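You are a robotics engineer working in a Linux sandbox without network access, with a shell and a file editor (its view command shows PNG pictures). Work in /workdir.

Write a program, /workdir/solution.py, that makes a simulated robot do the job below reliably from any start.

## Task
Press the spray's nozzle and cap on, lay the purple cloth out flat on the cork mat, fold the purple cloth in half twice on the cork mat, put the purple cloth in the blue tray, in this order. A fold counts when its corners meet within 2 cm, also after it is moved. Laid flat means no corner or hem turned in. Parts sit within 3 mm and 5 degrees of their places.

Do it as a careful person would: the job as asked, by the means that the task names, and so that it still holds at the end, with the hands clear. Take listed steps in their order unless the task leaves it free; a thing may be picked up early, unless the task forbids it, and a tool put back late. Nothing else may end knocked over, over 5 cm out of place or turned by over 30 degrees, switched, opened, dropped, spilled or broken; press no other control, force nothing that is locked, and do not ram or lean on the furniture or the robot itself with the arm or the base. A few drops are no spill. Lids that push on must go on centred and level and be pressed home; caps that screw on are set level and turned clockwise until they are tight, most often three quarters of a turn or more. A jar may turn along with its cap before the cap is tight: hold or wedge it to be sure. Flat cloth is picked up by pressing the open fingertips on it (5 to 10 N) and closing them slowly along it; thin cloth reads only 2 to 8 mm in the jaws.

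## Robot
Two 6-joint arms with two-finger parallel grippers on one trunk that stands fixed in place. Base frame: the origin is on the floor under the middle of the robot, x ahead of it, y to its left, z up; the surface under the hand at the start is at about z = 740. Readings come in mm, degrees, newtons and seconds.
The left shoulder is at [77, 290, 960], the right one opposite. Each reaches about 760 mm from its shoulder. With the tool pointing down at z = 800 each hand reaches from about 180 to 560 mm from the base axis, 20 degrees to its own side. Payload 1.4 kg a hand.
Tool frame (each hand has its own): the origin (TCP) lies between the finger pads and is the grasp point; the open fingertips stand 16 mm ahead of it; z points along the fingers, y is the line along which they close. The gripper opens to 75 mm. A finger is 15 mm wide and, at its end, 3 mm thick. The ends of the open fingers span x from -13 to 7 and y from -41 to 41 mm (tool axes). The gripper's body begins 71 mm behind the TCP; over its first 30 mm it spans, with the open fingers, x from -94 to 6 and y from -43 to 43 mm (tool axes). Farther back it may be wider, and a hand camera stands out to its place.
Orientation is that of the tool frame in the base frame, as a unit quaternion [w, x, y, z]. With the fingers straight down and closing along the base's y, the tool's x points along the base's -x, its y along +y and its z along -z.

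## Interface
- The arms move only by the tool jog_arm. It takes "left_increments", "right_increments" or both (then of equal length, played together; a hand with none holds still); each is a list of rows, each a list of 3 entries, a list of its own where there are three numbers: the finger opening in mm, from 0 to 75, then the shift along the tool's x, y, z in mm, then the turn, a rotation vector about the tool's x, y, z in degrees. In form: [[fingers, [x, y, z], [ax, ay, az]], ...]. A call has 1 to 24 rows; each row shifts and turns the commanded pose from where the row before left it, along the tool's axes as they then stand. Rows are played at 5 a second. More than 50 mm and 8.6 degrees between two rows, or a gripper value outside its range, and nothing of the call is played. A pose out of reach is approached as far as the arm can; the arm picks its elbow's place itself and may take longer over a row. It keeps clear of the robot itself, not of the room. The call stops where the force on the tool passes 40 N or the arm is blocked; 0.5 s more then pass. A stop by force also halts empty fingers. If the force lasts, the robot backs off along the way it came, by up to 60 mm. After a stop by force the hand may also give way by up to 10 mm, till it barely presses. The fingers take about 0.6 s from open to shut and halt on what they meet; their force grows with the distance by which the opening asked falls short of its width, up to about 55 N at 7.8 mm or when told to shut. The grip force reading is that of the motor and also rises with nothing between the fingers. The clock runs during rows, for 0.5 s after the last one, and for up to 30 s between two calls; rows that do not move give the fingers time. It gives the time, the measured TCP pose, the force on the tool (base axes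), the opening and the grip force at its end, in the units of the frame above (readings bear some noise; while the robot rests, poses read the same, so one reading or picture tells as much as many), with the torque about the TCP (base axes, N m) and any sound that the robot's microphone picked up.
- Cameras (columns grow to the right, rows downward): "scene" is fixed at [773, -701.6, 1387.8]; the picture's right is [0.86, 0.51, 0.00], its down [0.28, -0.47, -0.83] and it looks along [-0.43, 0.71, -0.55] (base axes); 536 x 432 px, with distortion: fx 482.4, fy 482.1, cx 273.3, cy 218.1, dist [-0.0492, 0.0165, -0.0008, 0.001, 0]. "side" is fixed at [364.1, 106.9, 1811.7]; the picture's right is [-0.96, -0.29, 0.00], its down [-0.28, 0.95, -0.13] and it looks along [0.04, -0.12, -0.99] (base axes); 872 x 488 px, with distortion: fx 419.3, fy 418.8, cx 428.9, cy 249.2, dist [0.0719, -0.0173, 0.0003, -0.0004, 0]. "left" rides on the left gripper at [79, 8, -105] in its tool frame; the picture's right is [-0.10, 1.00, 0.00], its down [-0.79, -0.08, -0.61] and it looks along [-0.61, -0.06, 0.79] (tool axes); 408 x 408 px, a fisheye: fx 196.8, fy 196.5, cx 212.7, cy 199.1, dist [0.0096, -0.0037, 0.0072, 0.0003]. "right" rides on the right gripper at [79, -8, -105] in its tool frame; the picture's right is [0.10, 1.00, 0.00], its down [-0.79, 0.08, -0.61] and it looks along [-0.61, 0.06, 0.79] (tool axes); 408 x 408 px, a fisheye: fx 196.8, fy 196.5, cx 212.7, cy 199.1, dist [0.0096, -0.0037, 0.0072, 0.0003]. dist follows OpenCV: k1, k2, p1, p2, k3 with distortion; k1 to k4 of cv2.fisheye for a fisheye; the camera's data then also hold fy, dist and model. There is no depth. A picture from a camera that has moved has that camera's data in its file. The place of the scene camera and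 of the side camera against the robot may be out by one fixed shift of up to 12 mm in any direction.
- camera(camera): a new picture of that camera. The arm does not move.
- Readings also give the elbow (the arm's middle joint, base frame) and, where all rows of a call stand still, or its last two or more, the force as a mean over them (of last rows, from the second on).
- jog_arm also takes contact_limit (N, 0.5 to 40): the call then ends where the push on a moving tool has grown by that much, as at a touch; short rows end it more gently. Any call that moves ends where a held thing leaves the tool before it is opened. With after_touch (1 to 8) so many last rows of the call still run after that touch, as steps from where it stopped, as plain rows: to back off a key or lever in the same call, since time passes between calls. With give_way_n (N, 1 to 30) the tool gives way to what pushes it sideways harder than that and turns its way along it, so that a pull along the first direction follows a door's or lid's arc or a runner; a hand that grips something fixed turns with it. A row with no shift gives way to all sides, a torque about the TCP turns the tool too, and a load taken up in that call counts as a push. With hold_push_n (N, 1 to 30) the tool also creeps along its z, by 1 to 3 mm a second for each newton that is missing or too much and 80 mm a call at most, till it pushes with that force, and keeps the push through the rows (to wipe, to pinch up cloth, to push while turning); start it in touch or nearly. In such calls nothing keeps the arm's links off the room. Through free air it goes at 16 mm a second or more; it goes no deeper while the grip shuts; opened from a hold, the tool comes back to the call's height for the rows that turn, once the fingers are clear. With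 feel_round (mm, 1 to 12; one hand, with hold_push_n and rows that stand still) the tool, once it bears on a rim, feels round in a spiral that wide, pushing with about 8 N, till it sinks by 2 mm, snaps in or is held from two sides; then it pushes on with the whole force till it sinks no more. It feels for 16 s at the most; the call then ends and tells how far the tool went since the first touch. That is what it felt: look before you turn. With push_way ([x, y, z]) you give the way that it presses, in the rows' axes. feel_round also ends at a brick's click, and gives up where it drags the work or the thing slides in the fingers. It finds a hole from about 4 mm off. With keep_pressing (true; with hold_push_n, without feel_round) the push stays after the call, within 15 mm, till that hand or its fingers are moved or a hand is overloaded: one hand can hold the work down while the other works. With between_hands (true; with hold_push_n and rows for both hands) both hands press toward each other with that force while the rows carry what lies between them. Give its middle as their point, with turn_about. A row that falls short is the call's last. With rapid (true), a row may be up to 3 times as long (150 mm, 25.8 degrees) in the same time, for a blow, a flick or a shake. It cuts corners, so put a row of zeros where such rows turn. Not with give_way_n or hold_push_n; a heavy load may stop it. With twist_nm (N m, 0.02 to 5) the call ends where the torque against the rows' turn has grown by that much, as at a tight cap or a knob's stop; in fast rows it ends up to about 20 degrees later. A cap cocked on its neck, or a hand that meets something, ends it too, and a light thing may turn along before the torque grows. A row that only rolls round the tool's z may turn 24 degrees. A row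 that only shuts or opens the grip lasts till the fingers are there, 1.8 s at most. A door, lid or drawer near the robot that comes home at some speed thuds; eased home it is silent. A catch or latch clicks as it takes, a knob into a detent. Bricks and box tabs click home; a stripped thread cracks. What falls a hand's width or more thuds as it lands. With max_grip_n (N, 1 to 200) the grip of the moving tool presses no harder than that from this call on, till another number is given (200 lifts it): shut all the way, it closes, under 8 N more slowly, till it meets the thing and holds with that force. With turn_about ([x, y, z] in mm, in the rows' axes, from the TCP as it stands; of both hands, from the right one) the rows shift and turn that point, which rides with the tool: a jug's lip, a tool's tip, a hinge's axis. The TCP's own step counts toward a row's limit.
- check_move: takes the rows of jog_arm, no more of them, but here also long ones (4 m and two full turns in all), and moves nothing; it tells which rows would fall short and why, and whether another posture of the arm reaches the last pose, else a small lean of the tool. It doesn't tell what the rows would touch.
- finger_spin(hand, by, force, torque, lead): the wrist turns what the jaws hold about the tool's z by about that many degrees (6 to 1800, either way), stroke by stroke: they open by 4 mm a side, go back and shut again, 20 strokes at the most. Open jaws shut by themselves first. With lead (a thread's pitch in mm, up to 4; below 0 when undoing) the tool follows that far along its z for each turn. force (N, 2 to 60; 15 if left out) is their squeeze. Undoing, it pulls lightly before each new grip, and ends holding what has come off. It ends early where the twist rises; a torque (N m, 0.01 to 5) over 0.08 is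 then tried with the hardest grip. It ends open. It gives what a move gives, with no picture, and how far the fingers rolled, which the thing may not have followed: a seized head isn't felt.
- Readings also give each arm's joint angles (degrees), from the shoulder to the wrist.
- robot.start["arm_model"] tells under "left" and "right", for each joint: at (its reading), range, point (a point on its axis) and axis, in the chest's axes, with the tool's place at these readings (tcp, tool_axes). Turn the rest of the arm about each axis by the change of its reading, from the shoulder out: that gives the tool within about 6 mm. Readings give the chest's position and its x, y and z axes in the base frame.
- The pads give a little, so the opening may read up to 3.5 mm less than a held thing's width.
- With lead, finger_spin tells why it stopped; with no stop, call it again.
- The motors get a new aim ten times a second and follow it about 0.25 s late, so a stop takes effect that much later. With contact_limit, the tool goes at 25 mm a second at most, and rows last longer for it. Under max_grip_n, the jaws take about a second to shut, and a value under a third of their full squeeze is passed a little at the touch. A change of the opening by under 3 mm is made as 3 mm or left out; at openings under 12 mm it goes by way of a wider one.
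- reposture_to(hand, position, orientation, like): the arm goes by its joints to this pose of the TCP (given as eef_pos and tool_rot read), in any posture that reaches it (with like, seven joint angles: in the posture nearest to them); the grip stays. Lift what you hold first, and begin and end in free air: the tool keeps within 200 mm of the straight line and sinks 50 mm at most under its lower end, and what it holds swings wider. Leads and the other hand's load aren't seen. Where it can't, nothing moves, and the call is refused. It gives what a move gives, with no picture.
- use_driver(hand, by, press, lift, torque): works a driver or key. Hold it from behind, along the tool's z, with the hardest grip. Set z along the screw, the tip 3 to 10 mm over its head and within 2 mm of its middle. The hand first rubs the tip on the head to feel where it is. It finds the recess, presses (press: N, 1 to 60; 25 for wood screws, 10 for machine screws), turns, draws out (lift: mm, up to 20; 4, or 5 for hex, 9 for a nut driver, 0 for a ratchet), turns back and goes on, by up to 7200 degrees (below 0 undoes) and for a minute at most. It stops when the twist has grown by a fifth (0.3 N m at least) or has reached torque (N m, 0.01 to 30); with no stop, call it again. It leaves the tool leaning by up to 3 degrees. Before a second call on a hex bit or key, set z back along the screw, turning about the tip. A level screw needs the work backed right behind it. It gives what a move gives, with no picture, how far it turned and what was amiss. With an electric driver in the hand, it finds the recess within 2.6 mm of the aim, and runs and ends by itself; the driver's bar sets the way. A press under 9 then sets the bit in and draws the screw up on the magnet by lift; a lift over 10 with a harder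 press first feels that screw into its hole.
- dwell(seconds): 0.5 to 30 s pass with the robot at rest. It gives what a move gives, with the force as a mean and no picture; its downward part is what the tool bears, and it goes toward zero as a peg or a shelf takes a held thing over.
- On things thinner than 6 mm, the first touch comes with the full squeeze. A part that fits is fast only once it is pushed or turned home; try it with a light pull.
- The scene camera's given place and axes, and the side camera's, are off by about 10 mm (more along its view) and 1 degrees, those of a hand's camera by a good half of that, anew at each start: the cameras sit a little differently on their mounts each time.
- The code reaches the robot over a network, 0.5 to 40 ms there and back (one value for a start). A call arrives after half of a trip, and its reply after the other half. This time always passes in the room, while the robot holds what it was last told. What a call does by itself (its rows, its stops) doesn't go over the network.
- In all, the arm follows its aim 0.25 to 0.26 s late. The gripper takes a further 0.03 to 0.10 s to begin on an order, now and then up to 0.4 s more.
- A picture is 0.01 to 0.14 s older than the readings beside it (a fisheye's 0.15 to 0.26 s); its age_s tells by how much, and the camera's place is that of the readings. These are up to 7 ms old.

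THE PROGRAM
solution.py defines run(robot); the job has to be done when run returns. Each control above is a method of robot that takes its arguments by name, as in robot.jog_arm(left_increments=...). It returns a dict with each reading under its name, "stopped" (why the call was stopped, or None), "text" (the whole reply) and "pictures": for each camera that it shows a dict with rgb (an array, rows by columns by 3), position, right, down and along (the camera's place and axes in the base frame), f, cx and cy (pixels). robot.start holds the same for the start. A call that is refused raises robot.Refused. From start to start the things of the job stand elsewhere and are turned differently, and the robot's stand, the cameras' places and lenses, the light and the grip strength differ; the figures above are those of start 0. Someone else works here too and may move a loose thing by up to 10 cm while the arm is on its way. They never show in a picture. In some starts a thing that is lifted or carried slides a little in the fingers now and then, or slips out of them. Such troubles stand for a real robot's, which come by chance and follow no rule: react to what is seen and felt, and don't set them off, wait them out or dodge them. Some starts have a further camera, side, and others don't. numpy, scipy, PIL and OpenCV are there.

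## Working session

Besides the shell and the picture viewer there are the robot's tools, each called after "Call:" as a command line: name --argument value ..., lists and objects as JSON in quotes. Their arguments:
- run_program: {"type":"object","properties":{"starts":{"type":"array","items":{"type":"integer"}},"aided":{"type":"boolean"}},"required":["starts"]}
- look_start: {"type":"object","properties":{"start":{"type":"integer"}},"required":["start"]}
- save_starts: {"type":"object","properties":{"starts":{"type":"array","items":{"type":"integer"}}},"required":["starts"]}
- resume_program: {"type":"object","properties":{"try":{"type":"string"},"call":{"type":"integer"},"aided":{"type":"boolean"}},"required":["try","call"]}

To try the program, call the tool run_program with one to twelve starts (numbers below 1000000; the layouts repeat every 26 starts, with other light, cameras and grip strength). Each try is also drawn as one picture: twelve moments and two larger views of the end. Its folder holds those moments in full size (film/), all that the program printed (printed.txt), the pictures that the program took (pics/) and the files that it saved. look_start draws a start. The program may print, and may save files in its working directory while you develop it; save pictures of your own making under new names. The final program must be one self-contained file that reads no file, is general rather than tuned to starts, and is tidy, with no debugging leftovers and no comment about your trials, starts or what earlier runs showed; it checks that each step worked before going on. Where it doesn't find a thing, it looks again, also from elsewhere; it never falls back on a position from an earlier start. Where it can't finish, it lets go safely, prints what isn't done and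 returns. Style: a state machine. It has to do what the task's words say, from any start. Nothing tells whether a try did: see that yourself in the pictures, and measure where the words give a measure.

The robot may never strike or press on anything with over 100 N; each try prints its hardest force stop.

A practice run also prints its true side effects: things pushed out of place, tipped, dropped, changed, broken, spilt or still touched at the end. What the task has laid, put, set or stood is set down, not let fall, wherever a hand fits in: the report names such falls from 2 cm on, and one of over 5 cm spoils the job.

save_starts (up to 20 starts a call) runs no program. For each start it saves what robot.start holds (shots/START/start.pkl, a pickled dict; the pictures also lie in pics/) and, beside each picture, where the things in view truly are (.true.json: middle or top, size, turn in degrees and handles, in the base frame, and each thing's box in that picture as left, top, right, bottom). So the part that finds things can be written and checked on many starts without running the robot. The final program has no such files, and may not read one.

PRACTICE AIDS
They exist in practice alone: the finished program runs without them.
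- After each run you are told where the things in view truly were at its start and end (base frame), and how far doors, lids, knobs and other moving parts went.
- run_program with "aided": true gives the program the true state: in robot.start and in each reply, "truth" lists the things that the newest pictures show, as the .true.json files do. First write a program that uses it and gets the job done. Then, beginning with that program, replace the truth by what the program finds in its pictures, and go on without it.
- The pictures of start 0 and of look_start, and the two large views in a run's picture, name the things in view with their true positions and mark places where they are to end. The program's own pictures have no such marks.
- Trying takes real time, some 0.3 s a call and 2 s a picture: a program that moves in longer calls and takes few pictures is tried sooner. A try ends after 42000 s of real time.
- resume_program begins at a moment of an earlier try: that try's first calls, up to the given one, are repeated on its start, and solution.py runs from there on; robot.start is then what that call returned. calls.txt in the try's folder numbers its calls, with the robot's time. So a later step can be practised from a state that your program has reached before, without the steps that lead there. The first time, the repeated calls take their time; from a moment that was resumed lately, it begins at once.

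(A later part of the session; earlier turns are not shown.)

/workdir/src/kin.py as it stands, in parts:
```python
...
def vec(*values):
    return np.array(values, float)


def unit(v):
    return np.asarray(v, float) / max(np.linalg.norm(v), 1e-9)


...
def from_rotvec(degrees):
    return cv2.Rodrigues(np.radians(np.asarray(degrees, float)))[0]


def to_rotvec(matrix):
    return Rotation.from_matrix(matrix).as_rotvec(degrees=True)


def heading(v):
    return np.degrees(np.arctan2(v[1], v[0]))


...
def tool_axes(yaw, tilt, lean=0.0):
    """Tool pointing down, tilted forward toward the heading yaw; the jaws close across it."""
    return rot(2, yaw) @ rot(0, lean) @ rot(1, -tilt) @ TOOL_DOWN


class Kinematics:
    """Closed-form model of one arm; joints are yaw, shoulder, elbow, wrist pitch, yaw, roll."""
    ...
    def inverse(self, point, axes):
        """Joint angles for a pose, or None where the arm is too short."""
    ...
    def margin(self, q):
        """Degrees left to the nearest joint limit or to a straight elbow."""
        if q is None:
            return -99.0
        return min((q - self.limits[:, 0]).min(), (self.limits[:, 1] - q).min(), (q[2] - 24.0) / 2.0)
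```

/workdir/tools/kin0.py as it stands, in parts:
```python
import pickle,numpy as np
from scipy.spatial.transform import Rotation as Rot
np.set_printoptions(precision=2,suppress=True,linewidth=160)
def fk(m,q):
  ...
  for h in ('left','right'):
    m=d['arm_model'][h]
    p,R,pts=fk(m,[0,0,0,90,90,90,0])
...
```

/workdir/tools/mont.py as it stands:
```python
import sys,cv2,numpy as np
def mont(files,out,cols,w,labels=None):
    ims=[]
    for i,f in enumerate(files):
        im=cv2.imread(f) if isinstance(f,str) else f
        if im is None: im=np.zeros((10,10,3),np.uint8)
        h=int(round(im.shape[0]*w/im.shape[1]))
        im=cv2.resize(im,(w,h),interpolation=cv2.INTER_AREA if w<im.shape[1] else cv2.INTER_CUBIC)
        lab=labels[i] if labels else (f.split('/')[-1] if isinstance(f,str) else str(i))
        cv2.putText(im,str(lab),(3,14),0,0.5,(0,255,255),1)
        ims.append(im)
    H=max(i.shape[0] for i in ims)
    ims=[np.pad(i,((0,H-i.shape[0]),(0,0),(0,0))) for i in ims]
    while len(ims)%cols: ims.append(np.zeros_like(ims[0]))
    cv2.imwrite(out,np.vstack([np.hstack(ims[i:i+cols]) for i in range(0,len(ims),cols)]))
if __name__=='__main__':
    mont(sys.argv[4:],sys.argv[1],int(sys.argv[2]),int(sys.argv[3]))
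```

```bash
cd /workdir; head -c 2500 runs/003_start0/printed.txt; ls runs/003_start0 runs/003_start0/*/; head -5 runs/003_start0/calls.txt
```

```text
['Refused', 'start']
0.4 0.8 [270.6, -447.7, 996.5] [0.001, 0.006, 1.0, -0.004] [0.4, -0.2, 0.2] 75.0 None []
t: 0.8
left_eef_pos: [309.4, 124.8, 998.0]
left_tool_rot: [0.002, 0.005, 1.0, -0.005]
left_ft_force: [-0.9, 0.1, -0.6]
left_mean force: [-0.21, -0.3, 0.01]
left_moment: [-0.02, 0.04, 0.01]
left_grip_width: 75.0
left_grip_force: 0.0
left_joint angles: [30.7, 15.2, 0.0, 83.2, 81.2, 89.6, 30.1]
left_elbow: [136.9, 254.0, 1215.0]
right_eef_pos: [270.6, -447.7, 996.5]
right_tool_rot: [0.001, 0.006, 1.0, -0.004]
right_ft_force: [0.4, -0.2, 0.2]
right_mean force: [0.16, -0.09, -0.12]
right_moment: [0.02, -0.03, 0.01]
right_grip_width: 75.0
right_grip_force: 0.0
right_joint angles: [-30.0, 4.7, 0.0, 95.9, 79.1, 90.4, -29.3]
right_elbow: [95.9, -321.1, 1223.0]
right joints allow a turn about the tool's z of: [160.0, -90.0]
chest position: [0.0, -0.1, 960.1]
chest axes: [[1.0, 0.0, 0.0], [0.0, 1.0, 0.0], [0.0, 0.0, 1.0]]
['stopped', 'text', 't', 'left_eef_pos', 'left_tool_rot', 'left_ft_force', 'left_mean force', 'left_moment', 'left_grip_width', 'left_grip_force', 'left_joint angles', 'left_elbow', 'right_eef_pos', 'right_tool_rot', 'right_ft_force', 'right_mean force', 'right_moment', 'right_grip_width', 'right_grip_force', 'right_joint angles', 'right_elbow', "right joints allow a turn about the tool's z of", 'chest position', 'chest axes', 'truth', 'pictures']
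0.9 1.5 [270.6, -447.7, 996.5] [0.001, 0.006, 1.0, -0.004] [1.1, -0.3, 0.0] 75.0 None []
1.7 3.1 [394.7, -326.1, 947.1] [-0.001, -0.004, 1.0, -0.001] [-0.9, 0.7, 0.1] 75.0 None []
2.1 3.8 [395.3, -325.0, 946.9] [-0.001, 0.001, 1.0, -0.001] [-1.4, -0.1, -0.4] 75.0 None []
2.5 4.6 [395.3, -325.0, 946.9] [-0.001, 0.001, 1.0, -0.001] [-1.2, 0.1, -0.6] 75.0 None []
2.9 5.3 [395.4, -325.0, 946.9] [-0.001, 0.001, 1.0, -0.001] [-1.1, 0.9, 0.2] 75.0 None []
3.5 6.1 [396.3, -323.8, 947.0] [0.0, 0.001, 1.0, -0.001] [-2.3, -0.2, -0.4] 75.0 None []
3.8 6.8 [396.3, -323.5, 947.0] [0.0, 0.002, 1.0, -0.001] [-0.8, 0.0, -0.5] 75.0 None []
4.2 7.5 [396.2, -321.9, 946.9] [0.0, 0.001, 1.0, -0.001] [0.5, 0.5, -0.3] 75.0 None []
4.6 8.3 [395.9, -320.6, 946.4] [-0.001, 0.002, 1.0, -0.001] [0.8, -0.1, 0.9] 75.0 None []
5.0 9.0 [395.9, -319.2, 946.2] [-0.001, 0.001, 1.0, -0.001] [0.3, -1.3, 0.6] 75.0 None []
5.4 9.8 [395.6, -318.3, 946.3] [-0.002, 0.002, 1.0, -0.001] [1.1, -0.6, -0.2] 75.0 None []
5.8 10.5 [395.1, -317.3, 945.6] [-0.002, 0.002, 1.0, -0.001] [1.1, -0.1, 1.0] 75.0 None []
6.4 11.3 [395.5, -316.5, 945.9] [-0.runs/003_start0:
calls.txt
film
film.png
pics
printed.txt
solution.py

runs/003_start0/film/:
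00_0s.png
01_0s.png
02_5s.png
03_5s.png
04_11s.png
05_11s.png
06_16s.png
07_16s.png
08_21s.png
09_21s.png
10_23s.png
11_23s.png

runs/003_start0/pics/:
000_left.json
000_left.png
000_right.json
000_right.png
000_scene.json
000_scene.png
000_side.json
000_side.png
035_right.json
035_right.png
1 0.8 s jog_arm
2 1.5 s jog_arm
3 3.1 s jog_arm
4 3.8 s jog_arm
5 4.6 s jog_arm
```

```bash
cd /workdir; cat > src/view.py <<'E'

# ---------------------------------------------------------------- cameras

class View:
    """One picture with its lens and its place in the base frame."""

    def __init__(self, picture):
        self.rgb = np.asarray(picture["rgb"])
        self.origin = np.array(picture["position"], float)
        axes = np.column_stack([picture["right"], picture["down"], picture["along"]])
        self.axes = Rotation.from_matrix(axes).as_matrix()
        self.focal = vec(picture["f"], picture.get("fy", picture["f"]))
        self.centre = vec(picture["cx"], picture["cy"])
        self.dist = np.array(picture.get("dist", np.zeros(5)), float)
        self.fisheye = picture.get("model") == "fisheye"

    def pixels(self, local):
        """Pixels of points given in the camera's own axes."""
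        x, y, z = np.moveaxis(np.asarray(local, float), -1, 0)
        k = self.dist
        if self.fisheye:
            r = np.maximum(np.hypot(x, y), 1e-9)
            t = np.minimum(np.arctan2(r, z), 1.6)
            s = t * (1 + t * t * (k[0] + t * t * (k[1] + t * t * (k[2] + t * t * k[3])))) / r
            u, v = x * s, y * s
        else:
            z = np.maximum(z, 1e-3)
            x, y = np.clip(x / z, -1.8, 1.8), np.clip(y / z, -1.8, 1.8)
            r2 = np.minimum(x * x + y * y, 2.0)
            s = 1 + r2 * (k[0] + r2 * (k[1] + r2 * k[4]))
            u = x * s + 2 * k[2] * x * y + k[3] * (r2 + 2 * x * x)
            v = y * s + k[2] * (r2 + 2 * y * y) + 2 * k[3] * x * y
        return np.stack([u, v], -1) * self.focal + self.centre

    def local_rays(self, pixels):
        """Unit directions of pixels in the camera's own axes."""
        uv = (np.asarray(pixels, float) - self.centre) / self.focal
        k = self.dist
        if self.fisheye:
            r = np.maximum(np.linalg.norm(uv, axis=-1, keepdims=True), 1e-9)
            t = r
            for _ in range(8):
                t = r / (1 + t * t * (k[0] + t * t * (k[1] + t * t * (k[2] + t * t * k[3]))))
            return np.concatenate([uv / r * np.sin(t), np.cos(t)], -1)
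        xy, one = uv, np.ones_like(uv[..., :1])
        for _ in range(8):
            xy = xy + uv - (self.pixels(np.concatenate([xy, one], -1)) - self.centre) / self.focal
        rays = np.concatenate([xy, one], -1)
        return rays / np.linalg.norm(rays, axis=-1, keepdims=True)

    def project(self, points):
        return self.pixels((np.asarray(points, float) - self.origin) @ self.axes)

    def rays(self, pixels):
        return self.local_rays(pixels) @ self.axes.T

    def on_plane(self, pixels, z):
        rays = self.rays(pixels)
        return self.origin + rays * ((z - self.origin[2]) / np.minimum(rays[..., 2:], -1e-3))

    def sample(self, image, points, fill=0):
        """An image's values where a grid of base-frame points appears in it."""
        uv = self.project(points).astype(np.float32)
        return cv2.remap(image, uv[..., 0], uv[..., 1], cv2.INTER_LINEAR, borderValue=fill)

E
cat > src/arm0.py <<'E'

class Arm:
    def __init__(self, robot, side):
        self.robot, self.side = robot, side
        self.kin = Kinematics(robot.start["arm_model"][side], robot.start["chest position"]) if "arm_model" in robot.start else Kinematics(MODEL[side],[0,0,960])
        self.read(robot.start)
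        self.grip = self.width
    def read(self, reply):
        s=self.side
        self.reply=reply
        self.point=np.array(reply[s+"_eef_pos"],float)
        self.axes=Rotation.from_quat(np.roll(reply[s+"_tool_rot"],-1)).as_matrix()
        self.q=np.delete(np.array(reply[s+"_joint angles"],float),2)
        self.force=np.array(reply[s+"_ft_force"],float)
        self.width=reply[s+"_grip_width"]
    def rows(self, poses, grip=None):
        grip=self.grip if grip is None else grip
        p,R=self.point,self.axes; rows=[]
        for p2,R2 in poses:
            rows.append([float(grip),(R.T@(p2-p)).tolist(),to_rotvec(R.T@R2).tolist()]); p,R=p2,R2
        return rows
    def jog(self, rows, **kw):
        for i in range(0,len(rows),24):
            r=self.robot.jog_arm(**{self.side+"_increments":rows[i:i+24]},**kw)
            self.read(r); self.grip=rows[-1][0]
            if r["stopped"]: 
                print("stopped:",r["stopped"]); break
        return r
    def line(self, point, axes=None, step=30.0, turn=8.0):
        axes=self.axes if axes is None else axes
        point=np.asarray(point,float)
        rv=to_rotvec(self.axes.T@axes)
        n=int(max(1,np.ceil(np.linalg.norm(point-self.point)/step),np.ceil(np.linalg.norm(rv)/turn)))
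        return [(self.point+(point-self.point)*k/n,self.axes@from_rotvec(rv*k/n)) for k in range(1,n+1)]
    def move(self, point, axes=None, grip=None, step=30.0, settle=0, **kw):
        axes=self.axes if axes is None else axes
        r=self.jog(self.rows(self.line(point,axes,step),grip),**kw)
        for _ in range(settle):
            r=self.jog(self.rows(self.line(point,axes,step),grip),**kw)
        return r
    def hold(self, grip=None, n=1, **kw):
        return self.jog([[self.grip if grip is None else grip,[0,0,0],[0,0,0]]]*n,**kw)
E
python3 - <<'E'
import pickle
d=pickle.load(open('/workdir/shots/0/start.pkl','rb'))
open('/workdir/src/dev0.py','w').write("import pickle\nnp.set_printoptions(precision=1,suppress=True,linewidth=160)\nMODEL="+repr({h:{k:d['arm_model'][h][k] for k in ('point','axis','range')} for h in ('left','right')})+'''
LOG=[]
def shot(robot,cam,arm=None,tag=''):
    r=robot.camera(camera=cam)
    rec=dict(cam=cam,pic=r['pictures'][cam],truth=r.get('truth'),tag=tag)
    if arm is not None: rec.update(side=arm.side,p=arm.point,R=arm.axes,q=arm.q,w=arm.width,F=arm.force,M=arm.reply[arm.side+'_moment'])
    LOG.append(rec); pickle.dump(LOG,open('log.pkl','wb'))
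    return View(rec['pic'])
def truth(reply,name):
    T=reply['truth']
    if isinstance(T,dict): T=T.get('things',T)
    return [t for t in T if name in t['name']][0]
''')
E
cat src/kin.py src/view.py src/arm0.py src/dev0.py > solution.py; cat >> solution.py <<'E'
def run(robot):
    L,R=Arm(robot,'left'),Arm(robot,'right')
    mat=np.array(truth(robot.start,'cork')['top'])
    r=robot.check_move(right_increments=[[75,[-500,0,0],[0,0,0]]]); print(r['text'])
    rng=np.random.default_rng(1)
    L.move([300,300,1000],tool_axes(0,0)); R.move([300,-300,1000],tool_axes(0,0))
    for A in (R,L):
        n=0
        while n<22:
            p=mat+vec(rng.uniform(-130,150),rng.uniform(-100,130),rng.uniform(130,270))
            az=heading(p-A.kin.base)
            ax=tool_axes(az+rng.uniform(-70,70),rng.uniform(-25,45),rng.uniform(-15,15))
            if min(A.kin.margin(A.kin.inverse(*x)) for x in A.line(p,ax))<3: continue
            if min((x[0]+x[1]@vec(79,0,-105))[0] for x in A.line(p,ax))<230: continue
            if p[1]<-100 and p[2]<920: continue
            A.move(p,ax,grip=[75,40,0][n%3]); A.hold(n=2); n+=1
            print(A.side,A.point-p,to_rotvec(ax.T@A.axes),A.force)
            shot(robot,A.side,A)
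        A.move([300,A.kin.base[1],1020],tool_axes(0,0),grip=75)
    shot(robot,'scene'); shot(robot,'side')
E
```

```text
(no output)
```

Call:
run_program --starts '[0,1,3]' --aided true

```text
start 0: the program ran to its end; ended at 141 s after 139 calls; force stops 0; side effects: none; picture: runs/004_start0/film.png
truly, at the start (base frame, mm): screen spray bottle middle [486.0, -245.0, 797.0], turned -74.0 degrees; black spray nozzle middle [389.0, -268.0, 748.0], turned 77.0 degrees; teal spray cap middle [341.0, -250.0, 753.0], turned 71.0 degrees; purple cloth middle [371.0, 322.0, 759.0], its own corners [[451.0, 321.0, 743.0], [423.0, 248.0, 741.0], [302.0, 335.0, 741.0], [381.0, 419.0, 741.0]], 24% lying open; cork mat top [438.0, -20.0, 743.0], turned -90.0 degrees; blue tray top [633.0, 310.0, 744.0], turned -90.0 degrees; new display middle [391.0, -406.0, 755.0], turned -90.0 degrees; cracked display middle [458.0, -557.0, 775.0], turned -90.0 degrees; blue keypad cover middle [458.0, -583.0, 777.0], turned -90.0 degrees; small parts board middle [463.0, -406.0, 746.0], turned -90.0 degrees; red scrap tray middle [463.0, -751.0, 752.0], turned -90.0 degrees
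truly, at the end (base frame, mm): screen spray bottle middle [486.0, -245.0, 797.0], turned -74.0 degrees; black spray nozzle middle [389.0, -268.0, 748.0], turned 77.0 degrees; teal spray cap middle [341.0, -250.0, 753.0], turned 71.0 degrees; purple cloth middle [371.0, 322.0, 759.0], its own corners [[451.0, 321.0, 743.0], [423.0, 248.0, 741.0], [302.0, 335.0, 741.0], [381.0, 419.0, 741.0]], 24% lying open; cork mat top [438.0, -20.0, 743.0], turned -90.0 degrees; blue tray top [633.0, 310.0, 744.0], turned -90.0 degrees; new display middle [391.0, -406.0, 755.0], turned -90.0 degrees; small parts board middle [463.0, -406.0, 746.0], turned -90.0 degrees; cracked display middle [458.0, -557.0, 775.0], turned -90.0 degrees; blue keypad cover middle [458.0, -583.0, 777.0], turned -90.0 degrees; blue tray middle [633.0, 310.0, 755.0], turned -90.0 degrees
ort by 371.0 mm and 0.0 degrees; no clear posture reaches the last pose from here)
right [ 1.9 -2.2  0.4] [0.6 0.2 1.6] [-2.6 -0.8 -1.5]
right [-3.2 -2.1 -0.7] [-0.8  0.3  0.6] [0.6 0.7 0.8]
right [ 0.8  1.2 -1.5] [-0.6 -0.6 -0.9] [ 0.7 -0.8  0.2]
right [4.9 1.8 1.3] [ 0.5 -0.7 -0.1] [-1.7 -0.4 -0.6]
right [-1.1  0.1  3.1] [ 0.2 -0.1 -0.4] [-3.1 -1.5 -0.6]
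right [-0.5 -0.  -3. ] [0.4 0.4 0.1] [ 1.4  2.4 -0.2]
right [-1.6  1.2  0.9] [-0.2  0.8  1.2] [1.  1.2 0.1]
right [ 1.6 -2.5 -1.2] [ 0.5 -1.4 -1. ] [ 0.   0.6 -0.8]
right [-1.4  3.1  1.8] [-1.  -0.8  1. ] [-1.4 -2.  -0.9]
right [ 1.  -5.3 -0.5] [ 1.1  1.5 -1.1] [ 1.3  0.1 -0.2]
right [1.  3.9 3.5] [-0.8 -1.4  0.3] [-1.7 -1.2 -0.1]
right [-0.8 -1.5 -2.7] [0.3 1.2 0.7] [0.9 1.1 1.1]
right [-0.8  3.6  2.7] [ 0.4 -0.8  0.3] [0.5 0.3 0.2]
right [-1.9 -5.4 -0.8] [-0.1  1.6 -0.2] [1.6 1.9 0.3]
right [2.5 3.9 1.6] [ 0.5 -0.3 -0.5] [-2.5 -1.5 -1.3]
right [ 0.5 -1.5 -1.8] [-1.2  0.7 -1. ] [1.8 1.6 0.6]
right [1.3 0.8 3. ] [1.  0.4 1. ] [-2.1 -1.9  0.1]
right [ 0.9  1.1 -3.3] [-1.   0.1 -1.2] [1.1 1.5 0. ]
right [ 0.8 -4.5  5.2] [ 1.6 -0.4  0.5] [-2.  -0.9 -1. ]
right [-4.1 -1.5  0.1] [-0.7 -0.5 -1.3] [-0.5 -0.6 -0.3]
right [-1.8 -2.9 -0.8] [ 0.8  0.4 -0.7] [-1.6 -0.6 -0.3]
right [ 3.2  2.7 -0.2] [ 1.4 -0.6  1.3] [ 0.   0.9 -0.1]
left [-5.9 -3.3  1.2] [1.3 0.5 1.2] [-1.2  1.4  0.9]
left [ 2.1 -0.6 -2.2] [-0.4 -0.6 -1.2] [ 1.3 -0.7 -0.9]
left [-3.3  0.3  1.7] [ 0.4  0.5 -0.2] [-1.5  0.8  0.9]
left [ 1.9 -2.2 -2.4] [ 1.3 -0.2  0.6] [ 0.3 -1.3  0. ]
left [0.8 2.6 2.7] [-0.2 -0.6 -0.3] [-1.1  2.1  0.2]
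left [ 0.2 -1.4  0.9] [-0.  -0.4 -0.9] [-1.   2.2 -0.8]
left [-0.9  0.4 -4.8] [ 0.6  0.6 -0.1] [-0.8  0.6 -0.3]
left [ 0.5  0.5 -0.1] [0.9 0.1 1. ] [ 1.7 -0.7  0.4]
left [ 0.9  1.9 -0.2] [-0.7 -0.3 -0.1] [ 2.7 -1.6 -0.6]
left [ 2.6 -2.7  6.4] [-1.4 -0.6 -0.4] [ 0.7 -0.7  1. ]
left [-0.1  1.4 -3.1] [0.5 0.5 1.1] [ 1.6 -1.5  1. ]
left [-2.2  3.1 -0.4] [-1.   1.2 -0.6] [ 1.  -1.3 -0.4]
left [-1.2 -2.2  2.2] [ 0.1 -1.7 -0.4] [-1.6  1.3  0. ]
left [-0.6  3.3 -2.8] [0.5 1.2 1.8] [0.9 0.1 0.2]
left [1.1 0.5 4.2] [ 0.5 -1.1 -0.3] [-0.6  0.3 -0.2]
left [ 0.8 -0.2 -0.7] [-0.7 -0.2 -1.2] [-2.2  0.5 -1.4]
left [-2.2 -0.4  2.7] [ 1.  -0.4  1.3] [-0.5  1.1  0.2]
left [ 0.   2.1 -2.6] [-0.4  0.4  0.3] [-1.1  2.  -0.8]
left [-1.6  2.7 -5.9] [-1.1  0.4  0.6] [ 1.4 -1.3  0.1]
left [ 1.5 -1.6  2.8] [-0.6 -0.8 -1.8] [-0.6  1.6 -0.6]
left [-1.6  0.4 -3.5] [0.2 1.3 1.1] [ 2.1 -2.2  0.9]
left [-0.4 -0.9  0.8] [-0.4  0.3 -1.1] [ 1.5 -0.9 -0.3]

start 1: the program crashed; ended at 0 s after 2 calls; force stops 0; side effects: none; picture: runs/004_start1/film.png
truly, at the start (base frame, mm): screen spray bottle middle [488.0, -296.0, 797.0], turned 156.0 degrees; black spray nozzle middle [517.0, -355.0, 748.0], turned 59.0 degrees; teal spray cap middle [403.0, -334.0, 753.0], turned -171.0 degrees; purple cloth middle [458.0, 277.0, 761.0], its own corners [[535.0, 284.0, 752.0], [497.0, 222.0, 741.0], [389.0, 252.0, 741.0], [397.0, 376.0, 741.0]], 30% lying open; cork mat top [538.0, -70.0, 743.0], turned -90.0 degrees; blue tray top [733.0, 260.0, 744.0], turned -90.0 degrees; new display middle [491.0, -456.0, 755.0], turned -90.0 degrees; cracked display middle [558.0, -607.0, 775.0], turned -90.0 degrees; small parts board middle [563.0, -456.0, 746.0], turned -90.0 degrees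; blue keypad cover middle [558.0, -633.0, 777.0], turned -90.0 degrees
truly, at the end (base frame, mm): screen spray bottle middle [488.0, -296.0, 797.0], turned 156.0 degrees; black spray nozzle middle [517.0, -355.0, 748.0], turned 59.0 degrees; teal spray cap middle [403.0, -334.0, 753.0], turned -171.0 degrees; purple cloth middle [458.0, 277.0, 761.0], its own corners [[535.0, 284.0, 752.0], [497.0, 222.0, 741.0], [389.0, 252.0, 741.0], [397.0, 376.0, 741.0]], 30% lying open; cork mat top [538.0, -70.0, 743.0], turned -90.0 degrees; blue tray top [733.0, 260.0, 744.0], turned -90.0 degrees; new display middle [491.0, -456.0, 755.0], turned -90.0 degrees; cracked display middle [558.0, -607.0, 775.0], turned -90.0 degrees; small parts board middle [563.0, -456.0, 746.0], turned -90.0 degrees; blue keypad cover middle [558.0, -633.0, 777.0], turned -90.0 degrees
right hand would fall short: row 1 (row 1: joint 4 at its end (1 is at the shoulder); short by 411.0 mm and 0.0 degrees; no clear posture reaches the last pose from here)
Traceback (most recent call last):
  File "solution.py", line 234, in run
    L.move([300,300,1000],tool_axes(0,0)); R.move([300,-300,1000],tool_axes(0,0))
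    ~~~~~~^^^^^^^^^^^^^^^^^^^^^^^^^^^^^^^
  File "solution.py", line 209, in move
    r=self.jog(self.rows(self.line(point,axes,step),grip),**kw)
  File "solution.py", line 196, in jog
    r=self.robot.jog_arm(**{self.side+"_increments":rows[i:i+24]},**kw)
Refused: 75.1 is not a number from 0 to 75

start 3: the program ran to its end; ended at 141 s after 139 calls; force stops 0; side effects: none; picture: runs/004_start3/film.png
truly, at the start (base frame, mm): screen spray bottle middle [352.0, -407.0, 797.0], turned -98.0 degrees; black spray nozzle middle [435.0, -234.0, 748.0], turned -66.0 degrees; teal spray cap middle [425.0, -281.0, 753.0], turned -25.0 degrees; purple cloth middle [435.0, 336.0, 760.0], its own corners [[512.0, 374.0, 743.0], [502.0, 288.0, 742.0], [373.0, 289.0, 741.0], [401.0, 379.0, 793.0]], 24% lying open; cork mat top [488.0, -20.0, 743.0], turned -90.0 degrees; blue tray top [683.0, 310.0, 744.0], turned -90.0 degrees; new display middle [441.0, -406.0, 755.0], turned -90.0 degrees; cracked display middle [508.0, -557.0, 775.0], turned -90.0 degrees; blue keypad cover middle [508.0, -583.0, 777.0], turned -90.0 degrees; small parts board middle [513.0, -406.0, 746.0], turned -90.0 degrees
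truly, at the end (base frame, mm): screen spray bottle middle [352.0, -407.0, 797.0], turned -98.0 degrees; black spray nozzle middle [435.0, -234.0, 748.0], turned -66.0 degrees; teal spray cap middle [425.0, -281.0, 753.0], turned -25.0 degrees; purple cloth middle [435.0, 336.0, 760.0], its own corners [[512.0, 374.0, 743.0], [502.0, 288.0, 742.0], [373.0, 289.0, 741.0], [401.0, 379.0, 793.0]], 24% lying open; cork mat top [488.0, -20.0, 743.0], turned -90.0 degrees; blue tray top [683.0, 310.0, 744.0], turned -90.0 degrees; new display middle [441.0, -406.0, 755.0], turned -90.0 degrees; small parts board middle [513.0, -406.0, 746.0], turned -90.0 degrees; cracked display middle [508.0, -557.0, 775.0], turned -90.0 degrees; blue keypad cover middle [508.0, -583.0, 777.0], turned -90.0 degrees
 by 371.0 mm and 0.0 degrees; no clear posture reaches the last pose from here)
right [ 5.2 -0.2  0.8] [ 0.4 -0.4  1. ] [-2.1 -1.5 -0.8]
right [-1.4  0.3 -1.5] [ 0.1  1.1 -0.5] [1.9 1.6 0.5]
right [-0.3  0.1  1.9] [ 1.6 -0.6  0.4] [-1.2 -0.5  0.3]
right [-2.4  1.9 -3.6] [-1.2  0.5 -0.8] [2.1 1.4 1.1]
right [3.2 1.3 2.7] [ 0.5 -1.  -0.1] [-1.4 -1.  -0.3]
right [ 0.2 -2.2  0.8] [0.2 0.1 0.2] [-1.5 -0.8 -0.4]
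right [-2.3 -3.2 -5.3] [-0.   1.2  0.6] [ 1.   0.1 -0.5]
right [3.2 2.1 2.1] [ 0.4 -1.6 -0.7] [ 0.6  0.6 -1. ]
right [-4.3  1.9  2.4] [-1.  -0.6  0.8] [-1.8 -2.1  0. ]
right [ 2.3 -3.7  0. ] [ 1.2  1.6 -1. ] [1.6 0.5 0.5]
right [0.  3.1 2.4] [-0.8 -1.5  0.3] [-1.1 -2.7  0.1]
right [-0.1 -4.2 -4.5] [0.3 1.5 0.4] [2.1 0.8 0.8]
right [0.2 4.3 5.2] [ 0.6 -1.   0.3] [-1.6 -2.  -0.8]
right [-0.2 -1.8 -0.8] [-0.3  1.1 -0.3] [ 1.   1.2 -0.7]
right [2.9 0.5 1.5] [ 0.2 -0.7 -0.8] [-1.9 -1.1 -0.4]
right [-1.3 -0.2  0.2] [ 0.1 -0.5  0.8] [-1.  -2.5 -1. ]
right [-2.8 -0.5 -3.1] [-0.9  0.6 -1. ] [2.3 1.5 0.7]
right [-1.8 -1.4  3.9] [-0.1 -0.1 -0.3] [-2.9 -1.5  0.2]
right [ 6.2  2.5 -4.4] [ 1.5 -0.5  0.8] [ 2.1  1.4 -0.3]
right [-4.6  0.5  0.3] [-0.9 -0.4 -0.9] [-2.4 -2.4 -0.4]
right [-1.1  0.5  3.6] [-0.1  0.7  0. ] [ 0.2 -0.2 -0.4]
right [ 0.1 -3.3  0.4] [1.1 0.6 0.7] [-2.  -0.8 -0.6]
left [-6.  -1.2 -2.1] [0.4 0.7 1.5] [-1.8  0.5 -1. ]
left [ 2.8 -2.5 -0.1] [ 0.2 -0.9  0.2] [-0.3  0.  -0.6]
left [-4.1  0.9 -4.4] [-0.2  1.4 -1.3] [ 1.6 -0.7  0.9]
left [-0.2  0.2  4.5] [ 0.1 -1.4 -0. ] [-2.4  1.4 -0.9]
left [-1.8  1.2 -2.7] [0.4 1.1 1.5] [ 1.1 -1.6  0.1]
left [3.5 2.  4.3] [ 0.6 -1.3 -0.5] [-1.2  0.7 -0.5]
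left [-0.1  0.1 -1.7] [-0.3 -0.1 -0.9] [-2.3  0.7 -1.6]
left [-1.6 -2.2  1.6] [ 0.7 -0.4  1.3] [-0.4  0.5 -0.2]
left [-0.   4.1 -2.9] [-0.8  0.6  0.2] [ 1.  -0.2  2. ]
left [-3.3  0.9 -4.8] [ 0.9  0.3 -1.1] [ 1.2  0.  -0.3]
left [0.9 2.5 1.5] [0.  0.9 0.4] [ 1.8 -0.8  0.3]
left [-0.1 -3.1  2.8] [ 0.5 -1.3  1. ] [-2.4  2.  -1. ]
left [ 0.2  1.  -1.2] [-0.3  1.1 -1.7] [ 1.  -0.7  0.5]
left [ 2.2 -5.4  4.7] [ 1.6 -0.7  1. ] [-1.4  1.2 -0.6]
left [ 0.7  0.1 -3.1] [-0.3  0.5 -1.2] [ 1.3 -0.1  0.3]
left [-0.8 -0.4  0.4] [0.8 0.2 0.9] [ 0.4 -0.7 -0.4]
left [2.2 1.7 0.3] [ 0.   0.4 -0.5] [-2.3  1.9 -0.2]
left [-2.3 -2.  -0.8] [-0.9  0.4 -1. ] [ 2.5 -1.4  0.3]
left [-0.4  0.1  2.5] [ 0.4 -0.9  0.1] [-1.8  0.7 -0.6]
left [-1.5  0.9 -3.2] [-0.2  0.3  1.5] [ 2.1 -0.8  0.7]
left [0.9 3.5 6.8] [-0.6 -0.4 -0.7] [-3.2  1.5 -0.8]
left [ 0.7  0.1 -5.6] [0.9 0.3 0.7] [ 2.4 -1.   1.2]
```

```bash
cd /workdir; ls runs/004_start0; cat > tools/common.py <<'E'
import sys,pickle,json,glob,os
os.chdir('/workdir'); sys.path.insert(0,'/workdir/tools')
from mont import mont
def load(*names):
    return '\n'.join(open(f'/workdir/src/{n}.py').read() for n in names)
E
cat > tools/fit0.py <<'E'
from common import *
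exec(load('kin','view'))
np.set_printoptions(precision=1,suppress=True,linewidth=160)
def cork_edges(v):
    f=cv2.GaussianBlur(v.rgb.astype(np.float32),(0,0),0.7)
    s=f.sum(2)+30
    c=(f[...,0]-f[...,2])/s
    g=(f[...,1]-f[...,2])/s
    m=(c>0.17)&(g>0.05)
    n,lab,st,_=cv2.connectedComponentsWithStats(m.astype(np.uint8))
    m=np.isin(lab,[i for i in range(1,n) if st[i,4]>300])
    sm=cv2.GaussianBlur(m.astype(np.float32),(0,0),2)
    gy,gx=np.gradient(sm)
    cs=cv2.findContours(m.astype(np.uint8),cv2.RETR_EXTERNAL,cv2.CHAIN_APPROX_NONE)[0]
    P=np.vstack([x[:,0] for x in cs])[::2]
    N=-np.stack([gx[P[:,1],P[:,0]],gy[P[:,1],P[:,0]]],1);N/=np.linalg.norm(N,axis=1,keepdims=True)+1e-9
    t=np.arange(-4,4.01,0.5)
    S=(P[:,None]+N[:,None]*t[None,:,None]).astype(np.float32)
    prof=cv2.remap(f,S[...,0],S[...,1],cv2.INTER_LINEAR)
    ins,out=prof[:,:2].mean(1),prof[:,-2:].mean(1)
    ok=(out[:,2]>1.6*ins[:,2])&(out[:,1]>ins[:,1]*1.05)
    d=prof[...,0]-prof[...,2]
    a=(d-d[:,-2:].mean(1,keepdims=True))/(d[:,:2].mean(1,keepdims=True)-d[:,-2:].mean(1,keepdims=True)+1e-6)
    off=-4+(np.clip(a,0,1)[:,1:]+np.clip(a,0,1)[:,:-1]).sum(1)*0.25
    return (P+N*off[:,None])[ok]
def fit(v,mat):
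    E=cork_edges(v); r=v.local_rays(E)
    def res(x):
        R=from_rotvec(x[:3])@v.axes;o=v.origin+x[3:]
        d=r@R.T;P=o+d*((743-o[2])/np.minimum(d[:,2:],-1e-2))
        e=np.abs(P[:,:2]-mat[:2])-[175,185]
        k=e.argmax(1); sg=np.sign((P[:,:2]-mat[:2])[np.arange(len(k)),k])
        out=np.zeros(len(k))
        for ax in (0,1):
            for s in (-1,1):
                a=mat.copy();a[ax]+=s*[175,185][ax]
                if (o[ax]-a[ax])*s>0: a[2]=740
                u=np.eye(3)[1-ax];n=unit(np.cross(u,a-o));sel=(k==ax)&(sg==s)
                out[sel]=d[sel]@n*197
        return np.r_[out,x[:3]/30,x[3:]/60]
    x=np.zeros(6)
    for fs in (6,2,0.5):
        s=least_squares(res,x,loss='cauchy',f_scale=fs);x=s.x
    cov=np.linalg.inv(s.jac.T@s.jac)
    return x,np.median(np.abs(s.fun)),np.sqrt(np.diag(cov)),E
if __name__=='__main__':
  for run in sys.argv[1:]:
    log=pickle.load(open(run+'/log.pkl','rb'));out=[]
    mat=None
    for rec in log:
        for t in rec['truth'] or []:
            if 'cork' in t['name']: mat=np.array(t['top'])
    ims=[]
    for rec in log:
        v=View(rec['pic']);x,e,sd,E=fit(v,mat)
        rec['fit']=x;rec['sd']=sd;rec['e']=e
        im=v.rgb[...,::-1].copy()
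        for p in E: im[int(round(p[1])),int(round(p[0]))]=(0,0,255)
        ims.append(im)
        if run==sys.argv[1]: print(rec['cam'],rec.get('q'),x,round(e,2),sd[:3].max().round(1))
    pickle.dump(log,open(run+'/fit.pkl','wb'))
  mont(ims[:12],'view/a.png',4,408)
E
python3 tools/fit0.py runs/004_start0 runs/004_start3
```

```text
calls.txt
film
film.png
log.pkl
pics
printed.txt
solution.py
right [ 23.2  46.   44.2  84.5  69.4 -38.8] [ 1.1 -2.5  2.5  3.  -1.4 -8.9] 0.09 0.3
right [ 24.7   5.3  98.7  55.8  59.5 -53.7] [ 0.5 -2.9  2.2  7.5  2.3 -5.1] 0.09 0.3
right [ 26.7   1.6 110.8  35.6  76.2 -32.4] [ 0.1 -2.4  2.4  6.7 -2.3 -4.4] 0.1 0.3
right [ 48.7  26.1  84.3  49.9  80.8 -31.2] [ 0.7 -1.9  2.9  6.4  1.8 -5.7] 0.09 0.3
right [26.4 40.6 61.3 57.1 95.8 10.4] [ 0.3 -1.8  2.8 -2.1 -6.2 -6.3] 0.1 0.3
right [35.1 32.  80.2 70.3 86.9 22. ] [ 1.2 -1.8  2.6  0.1 -4.6 -8.5] 0.09 0.3
right [ 42.6  20.8 112.4   4.7  97.   -0.4] [-0.7 -2.4  2.  -0.6 -2.5 -3.3] 0.07 1.0
right [ 39.9   1.9 112.3  34.5  96.4  14.6] [-0.2 -2.1  2.7  1.2 -3.4 -6.4] 0.09 0.2
right [ 52.6  44.9  63.1  72.5 101.1 -21.8] [ 0.9 -0.4  2.5  5.4 -0.5 -5.9] 0.1 0.2
right [ 34.3  23.6  94.7  59.2  76.6 -11.2] [ 1.3 -2.   2.5  4.7 -3.3 -8.7] 0.09 0.2
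right [47.4 42.5 68.3 73.5 97.  -8.8] [ 1.4 -0.8  2.5  4.6 -1.7 -7.2] 0.1 0.2
right [ 37.4  15.5  89.2  55.7  98.9 -18.2] [ 0.3 -1.3  2.6  3.9 -1.8 -5.5] 0.09 0.3
right [ 51.2  30.2  77.   63.7 101.9 -44.8] [ 0.4 -0.6  2.7  4.9  4.  -4.8] 0.08 0.2
right [ 50.6  22.6  92.   54.7  96.8 -46.4] [ 0.4 -1.   2.8  5.5  4.3 -4.3] 0.08 0.2
right [ 27.5  52.5  38.7  81.3  70.5 -63.1] [ 0.8 -2.3  2.4  4.5  2.7 -5.1] 0.09 0.2
right [37.  27.8 78.1 66.4 87.1 -4.8] [ 1.1 -1.5  2.7  3.3 -4.  -8.3] 0.11 0.2
right [ 52.   42.2  61.   65.   85.2 -54.2] [ 0.7 -1.3  2.6  5.9  2.7 -4.8] 0.08 0.4
right [ 50.2  30.9  78.5  58.2 100.4 -15.2] [ 0.4 -0.6  2.9  5.7 -1.3 -5.1] 0.12 0.2
right [ 14.3  42.   48.   63.9  58.3 -40.9] [ 0.2 -3.   2.1  3.5 -1.7 -7.6] 0.05 0.7
right [ 43.6  40.3  60.2  79.2  83.6 -20. ] [ 1.4 -1.2  2.8  5.8 -1.1 -7.9] 0.12 0.2
right [ 31.9  36.1  80.6  21.9 101.   31.3] [-1.  -2.4  2.4 -7.8 -5.  -7. ] 0.08 0.8
right [ 40.1  -7.1 110.3  38.3  82.6 -31.7] [-0.1 -2.5  2.3  6.7  1.7 -3.5] 0.08 0.3
left [ 38.   42.3  60.3  52.3 116.2  58.5] [ -1.4  -0.4   3.3 -12.1  -4.7   4.4] 0.09 0.7
left [29.6 30.6 86.1 63.5 85.4 31.3] [ 0.8  0.1  3.9 -1.  -3.5  8.6] 0.1 0.3
left [ 23.5  36.   81.   49.3  68.7 -47.5] [ 0.1  1.8  3.6 -8.9  7.   8.4] 0.11 0.3
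left [ 40.9   8.5 118.6  20.1 119.7  26.8] [ -1.9  -0.4   3.1 -12.5  -5.1   2.6] 0.09 0.3
left [ 49.5  13.4  92.3  48.7 119.2  63.4] [ -1.5  -0.4   3.3 -10.7  -2.7   2.4] 0.09 0.3
left [45.4 42.9 62.6 68.2 79.3 29.4] [ 1.3  0.5  3.9 -2.4  2.   8.8] 0.1 0.4
left [ 43.4  41.7  50.4  67.   80.6 -24.6] [  0.2   1.1   3.8 -11.3   8.6   4.8] 0.07 0.3
left [ 47.9  30.2  73.   60.3  86.4 -10. ] [ 0.1  0.8  3.9 -7.4  7.7  5.7] 0.08 0.2
left [32.6 23.8 91.8 36.6 86.2 15.6] [ -0.6   1.1   3.8 -11.3   1.9   6.2] 0.09 0.2
left [ 27.9  48.6  55.9  47.3  60.1 -56.1] [ -0.1   2.7   3.3 -12.   12.6   3.4] 0.08 0.3
left [32.3 32.3 79.1 67.1 81.2 12.4] [ 0.8  0.3  3.9 -3.1 -0.1  8.4] 0.1 0.3
left [ 27.5  11.  111.1  19.   83.    3.6] [ -1.3   1.5   3.5 -15.7   0.6   4.9] 0.1 0.2
left [46.4 25.6 80.1 56.3 97.8 -6. ] [ -0.8   0.2   3.8 -10.8   3.6   5.6] 0.08 0.2
left [ 50.9  23.1 102.2  26.6 106.5  -1.9] [ -1.4   0.4   3.4 -10.3   5.6   3.7] 0.08 0.2
left [ 33.2  22.4  95.1  38.4 103.7  49.1] [ -1.    0.    3.7 -10.3  -4.4   6.6] 0.08 0.4
left [ 25.6  28.7  66.4  56.6  70.6 -46.4] [ -0.9   2.    3.4 -13.5  10.    3. ] 0.11 0.3
left [49.1 27.1 82.8 53.2 95.4  5.1] [-0.5  0.2  3.7 -8.9  4.3  6.1] 0.08 0.3
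left [ 48.   43.8  49.6  67.9 115.8  63.7] [ -1.   -0.5   3.4 -11.8  -3.2   3.3] 0.08 0.3
left [ 51.7  37.9  73.5  47.  127.8  73.9] [ -1.4  -0.8   3.  -11.9  -3.5   0.9] 0.09 0.3
left [ 50.3  46.8  68.2  69.5 113.6 -47. ] [-0.8 -1.7  3.8 -8.3  2.2  7.4] 0.11 0.5
left [ 42.6  40.   50.9  68.1  75.  -25.7] [  0.5   1.4   3.6 -10.2   9.7   4.3] 0.07 0.3
left [ 39.9  26.6  94.4  32.4  62.8 -60.3] [ 0.5  2.4  3.4 -6.4 14.4  2.5] 0.09 0.3
scene None [  0.1   0.5   0.2 -13.2  16.8 -25.9] 0.03 0.4
side None [ -0.7  -0.2  -0.2   0.1   1.  -34.7] 0.07 1.3
```

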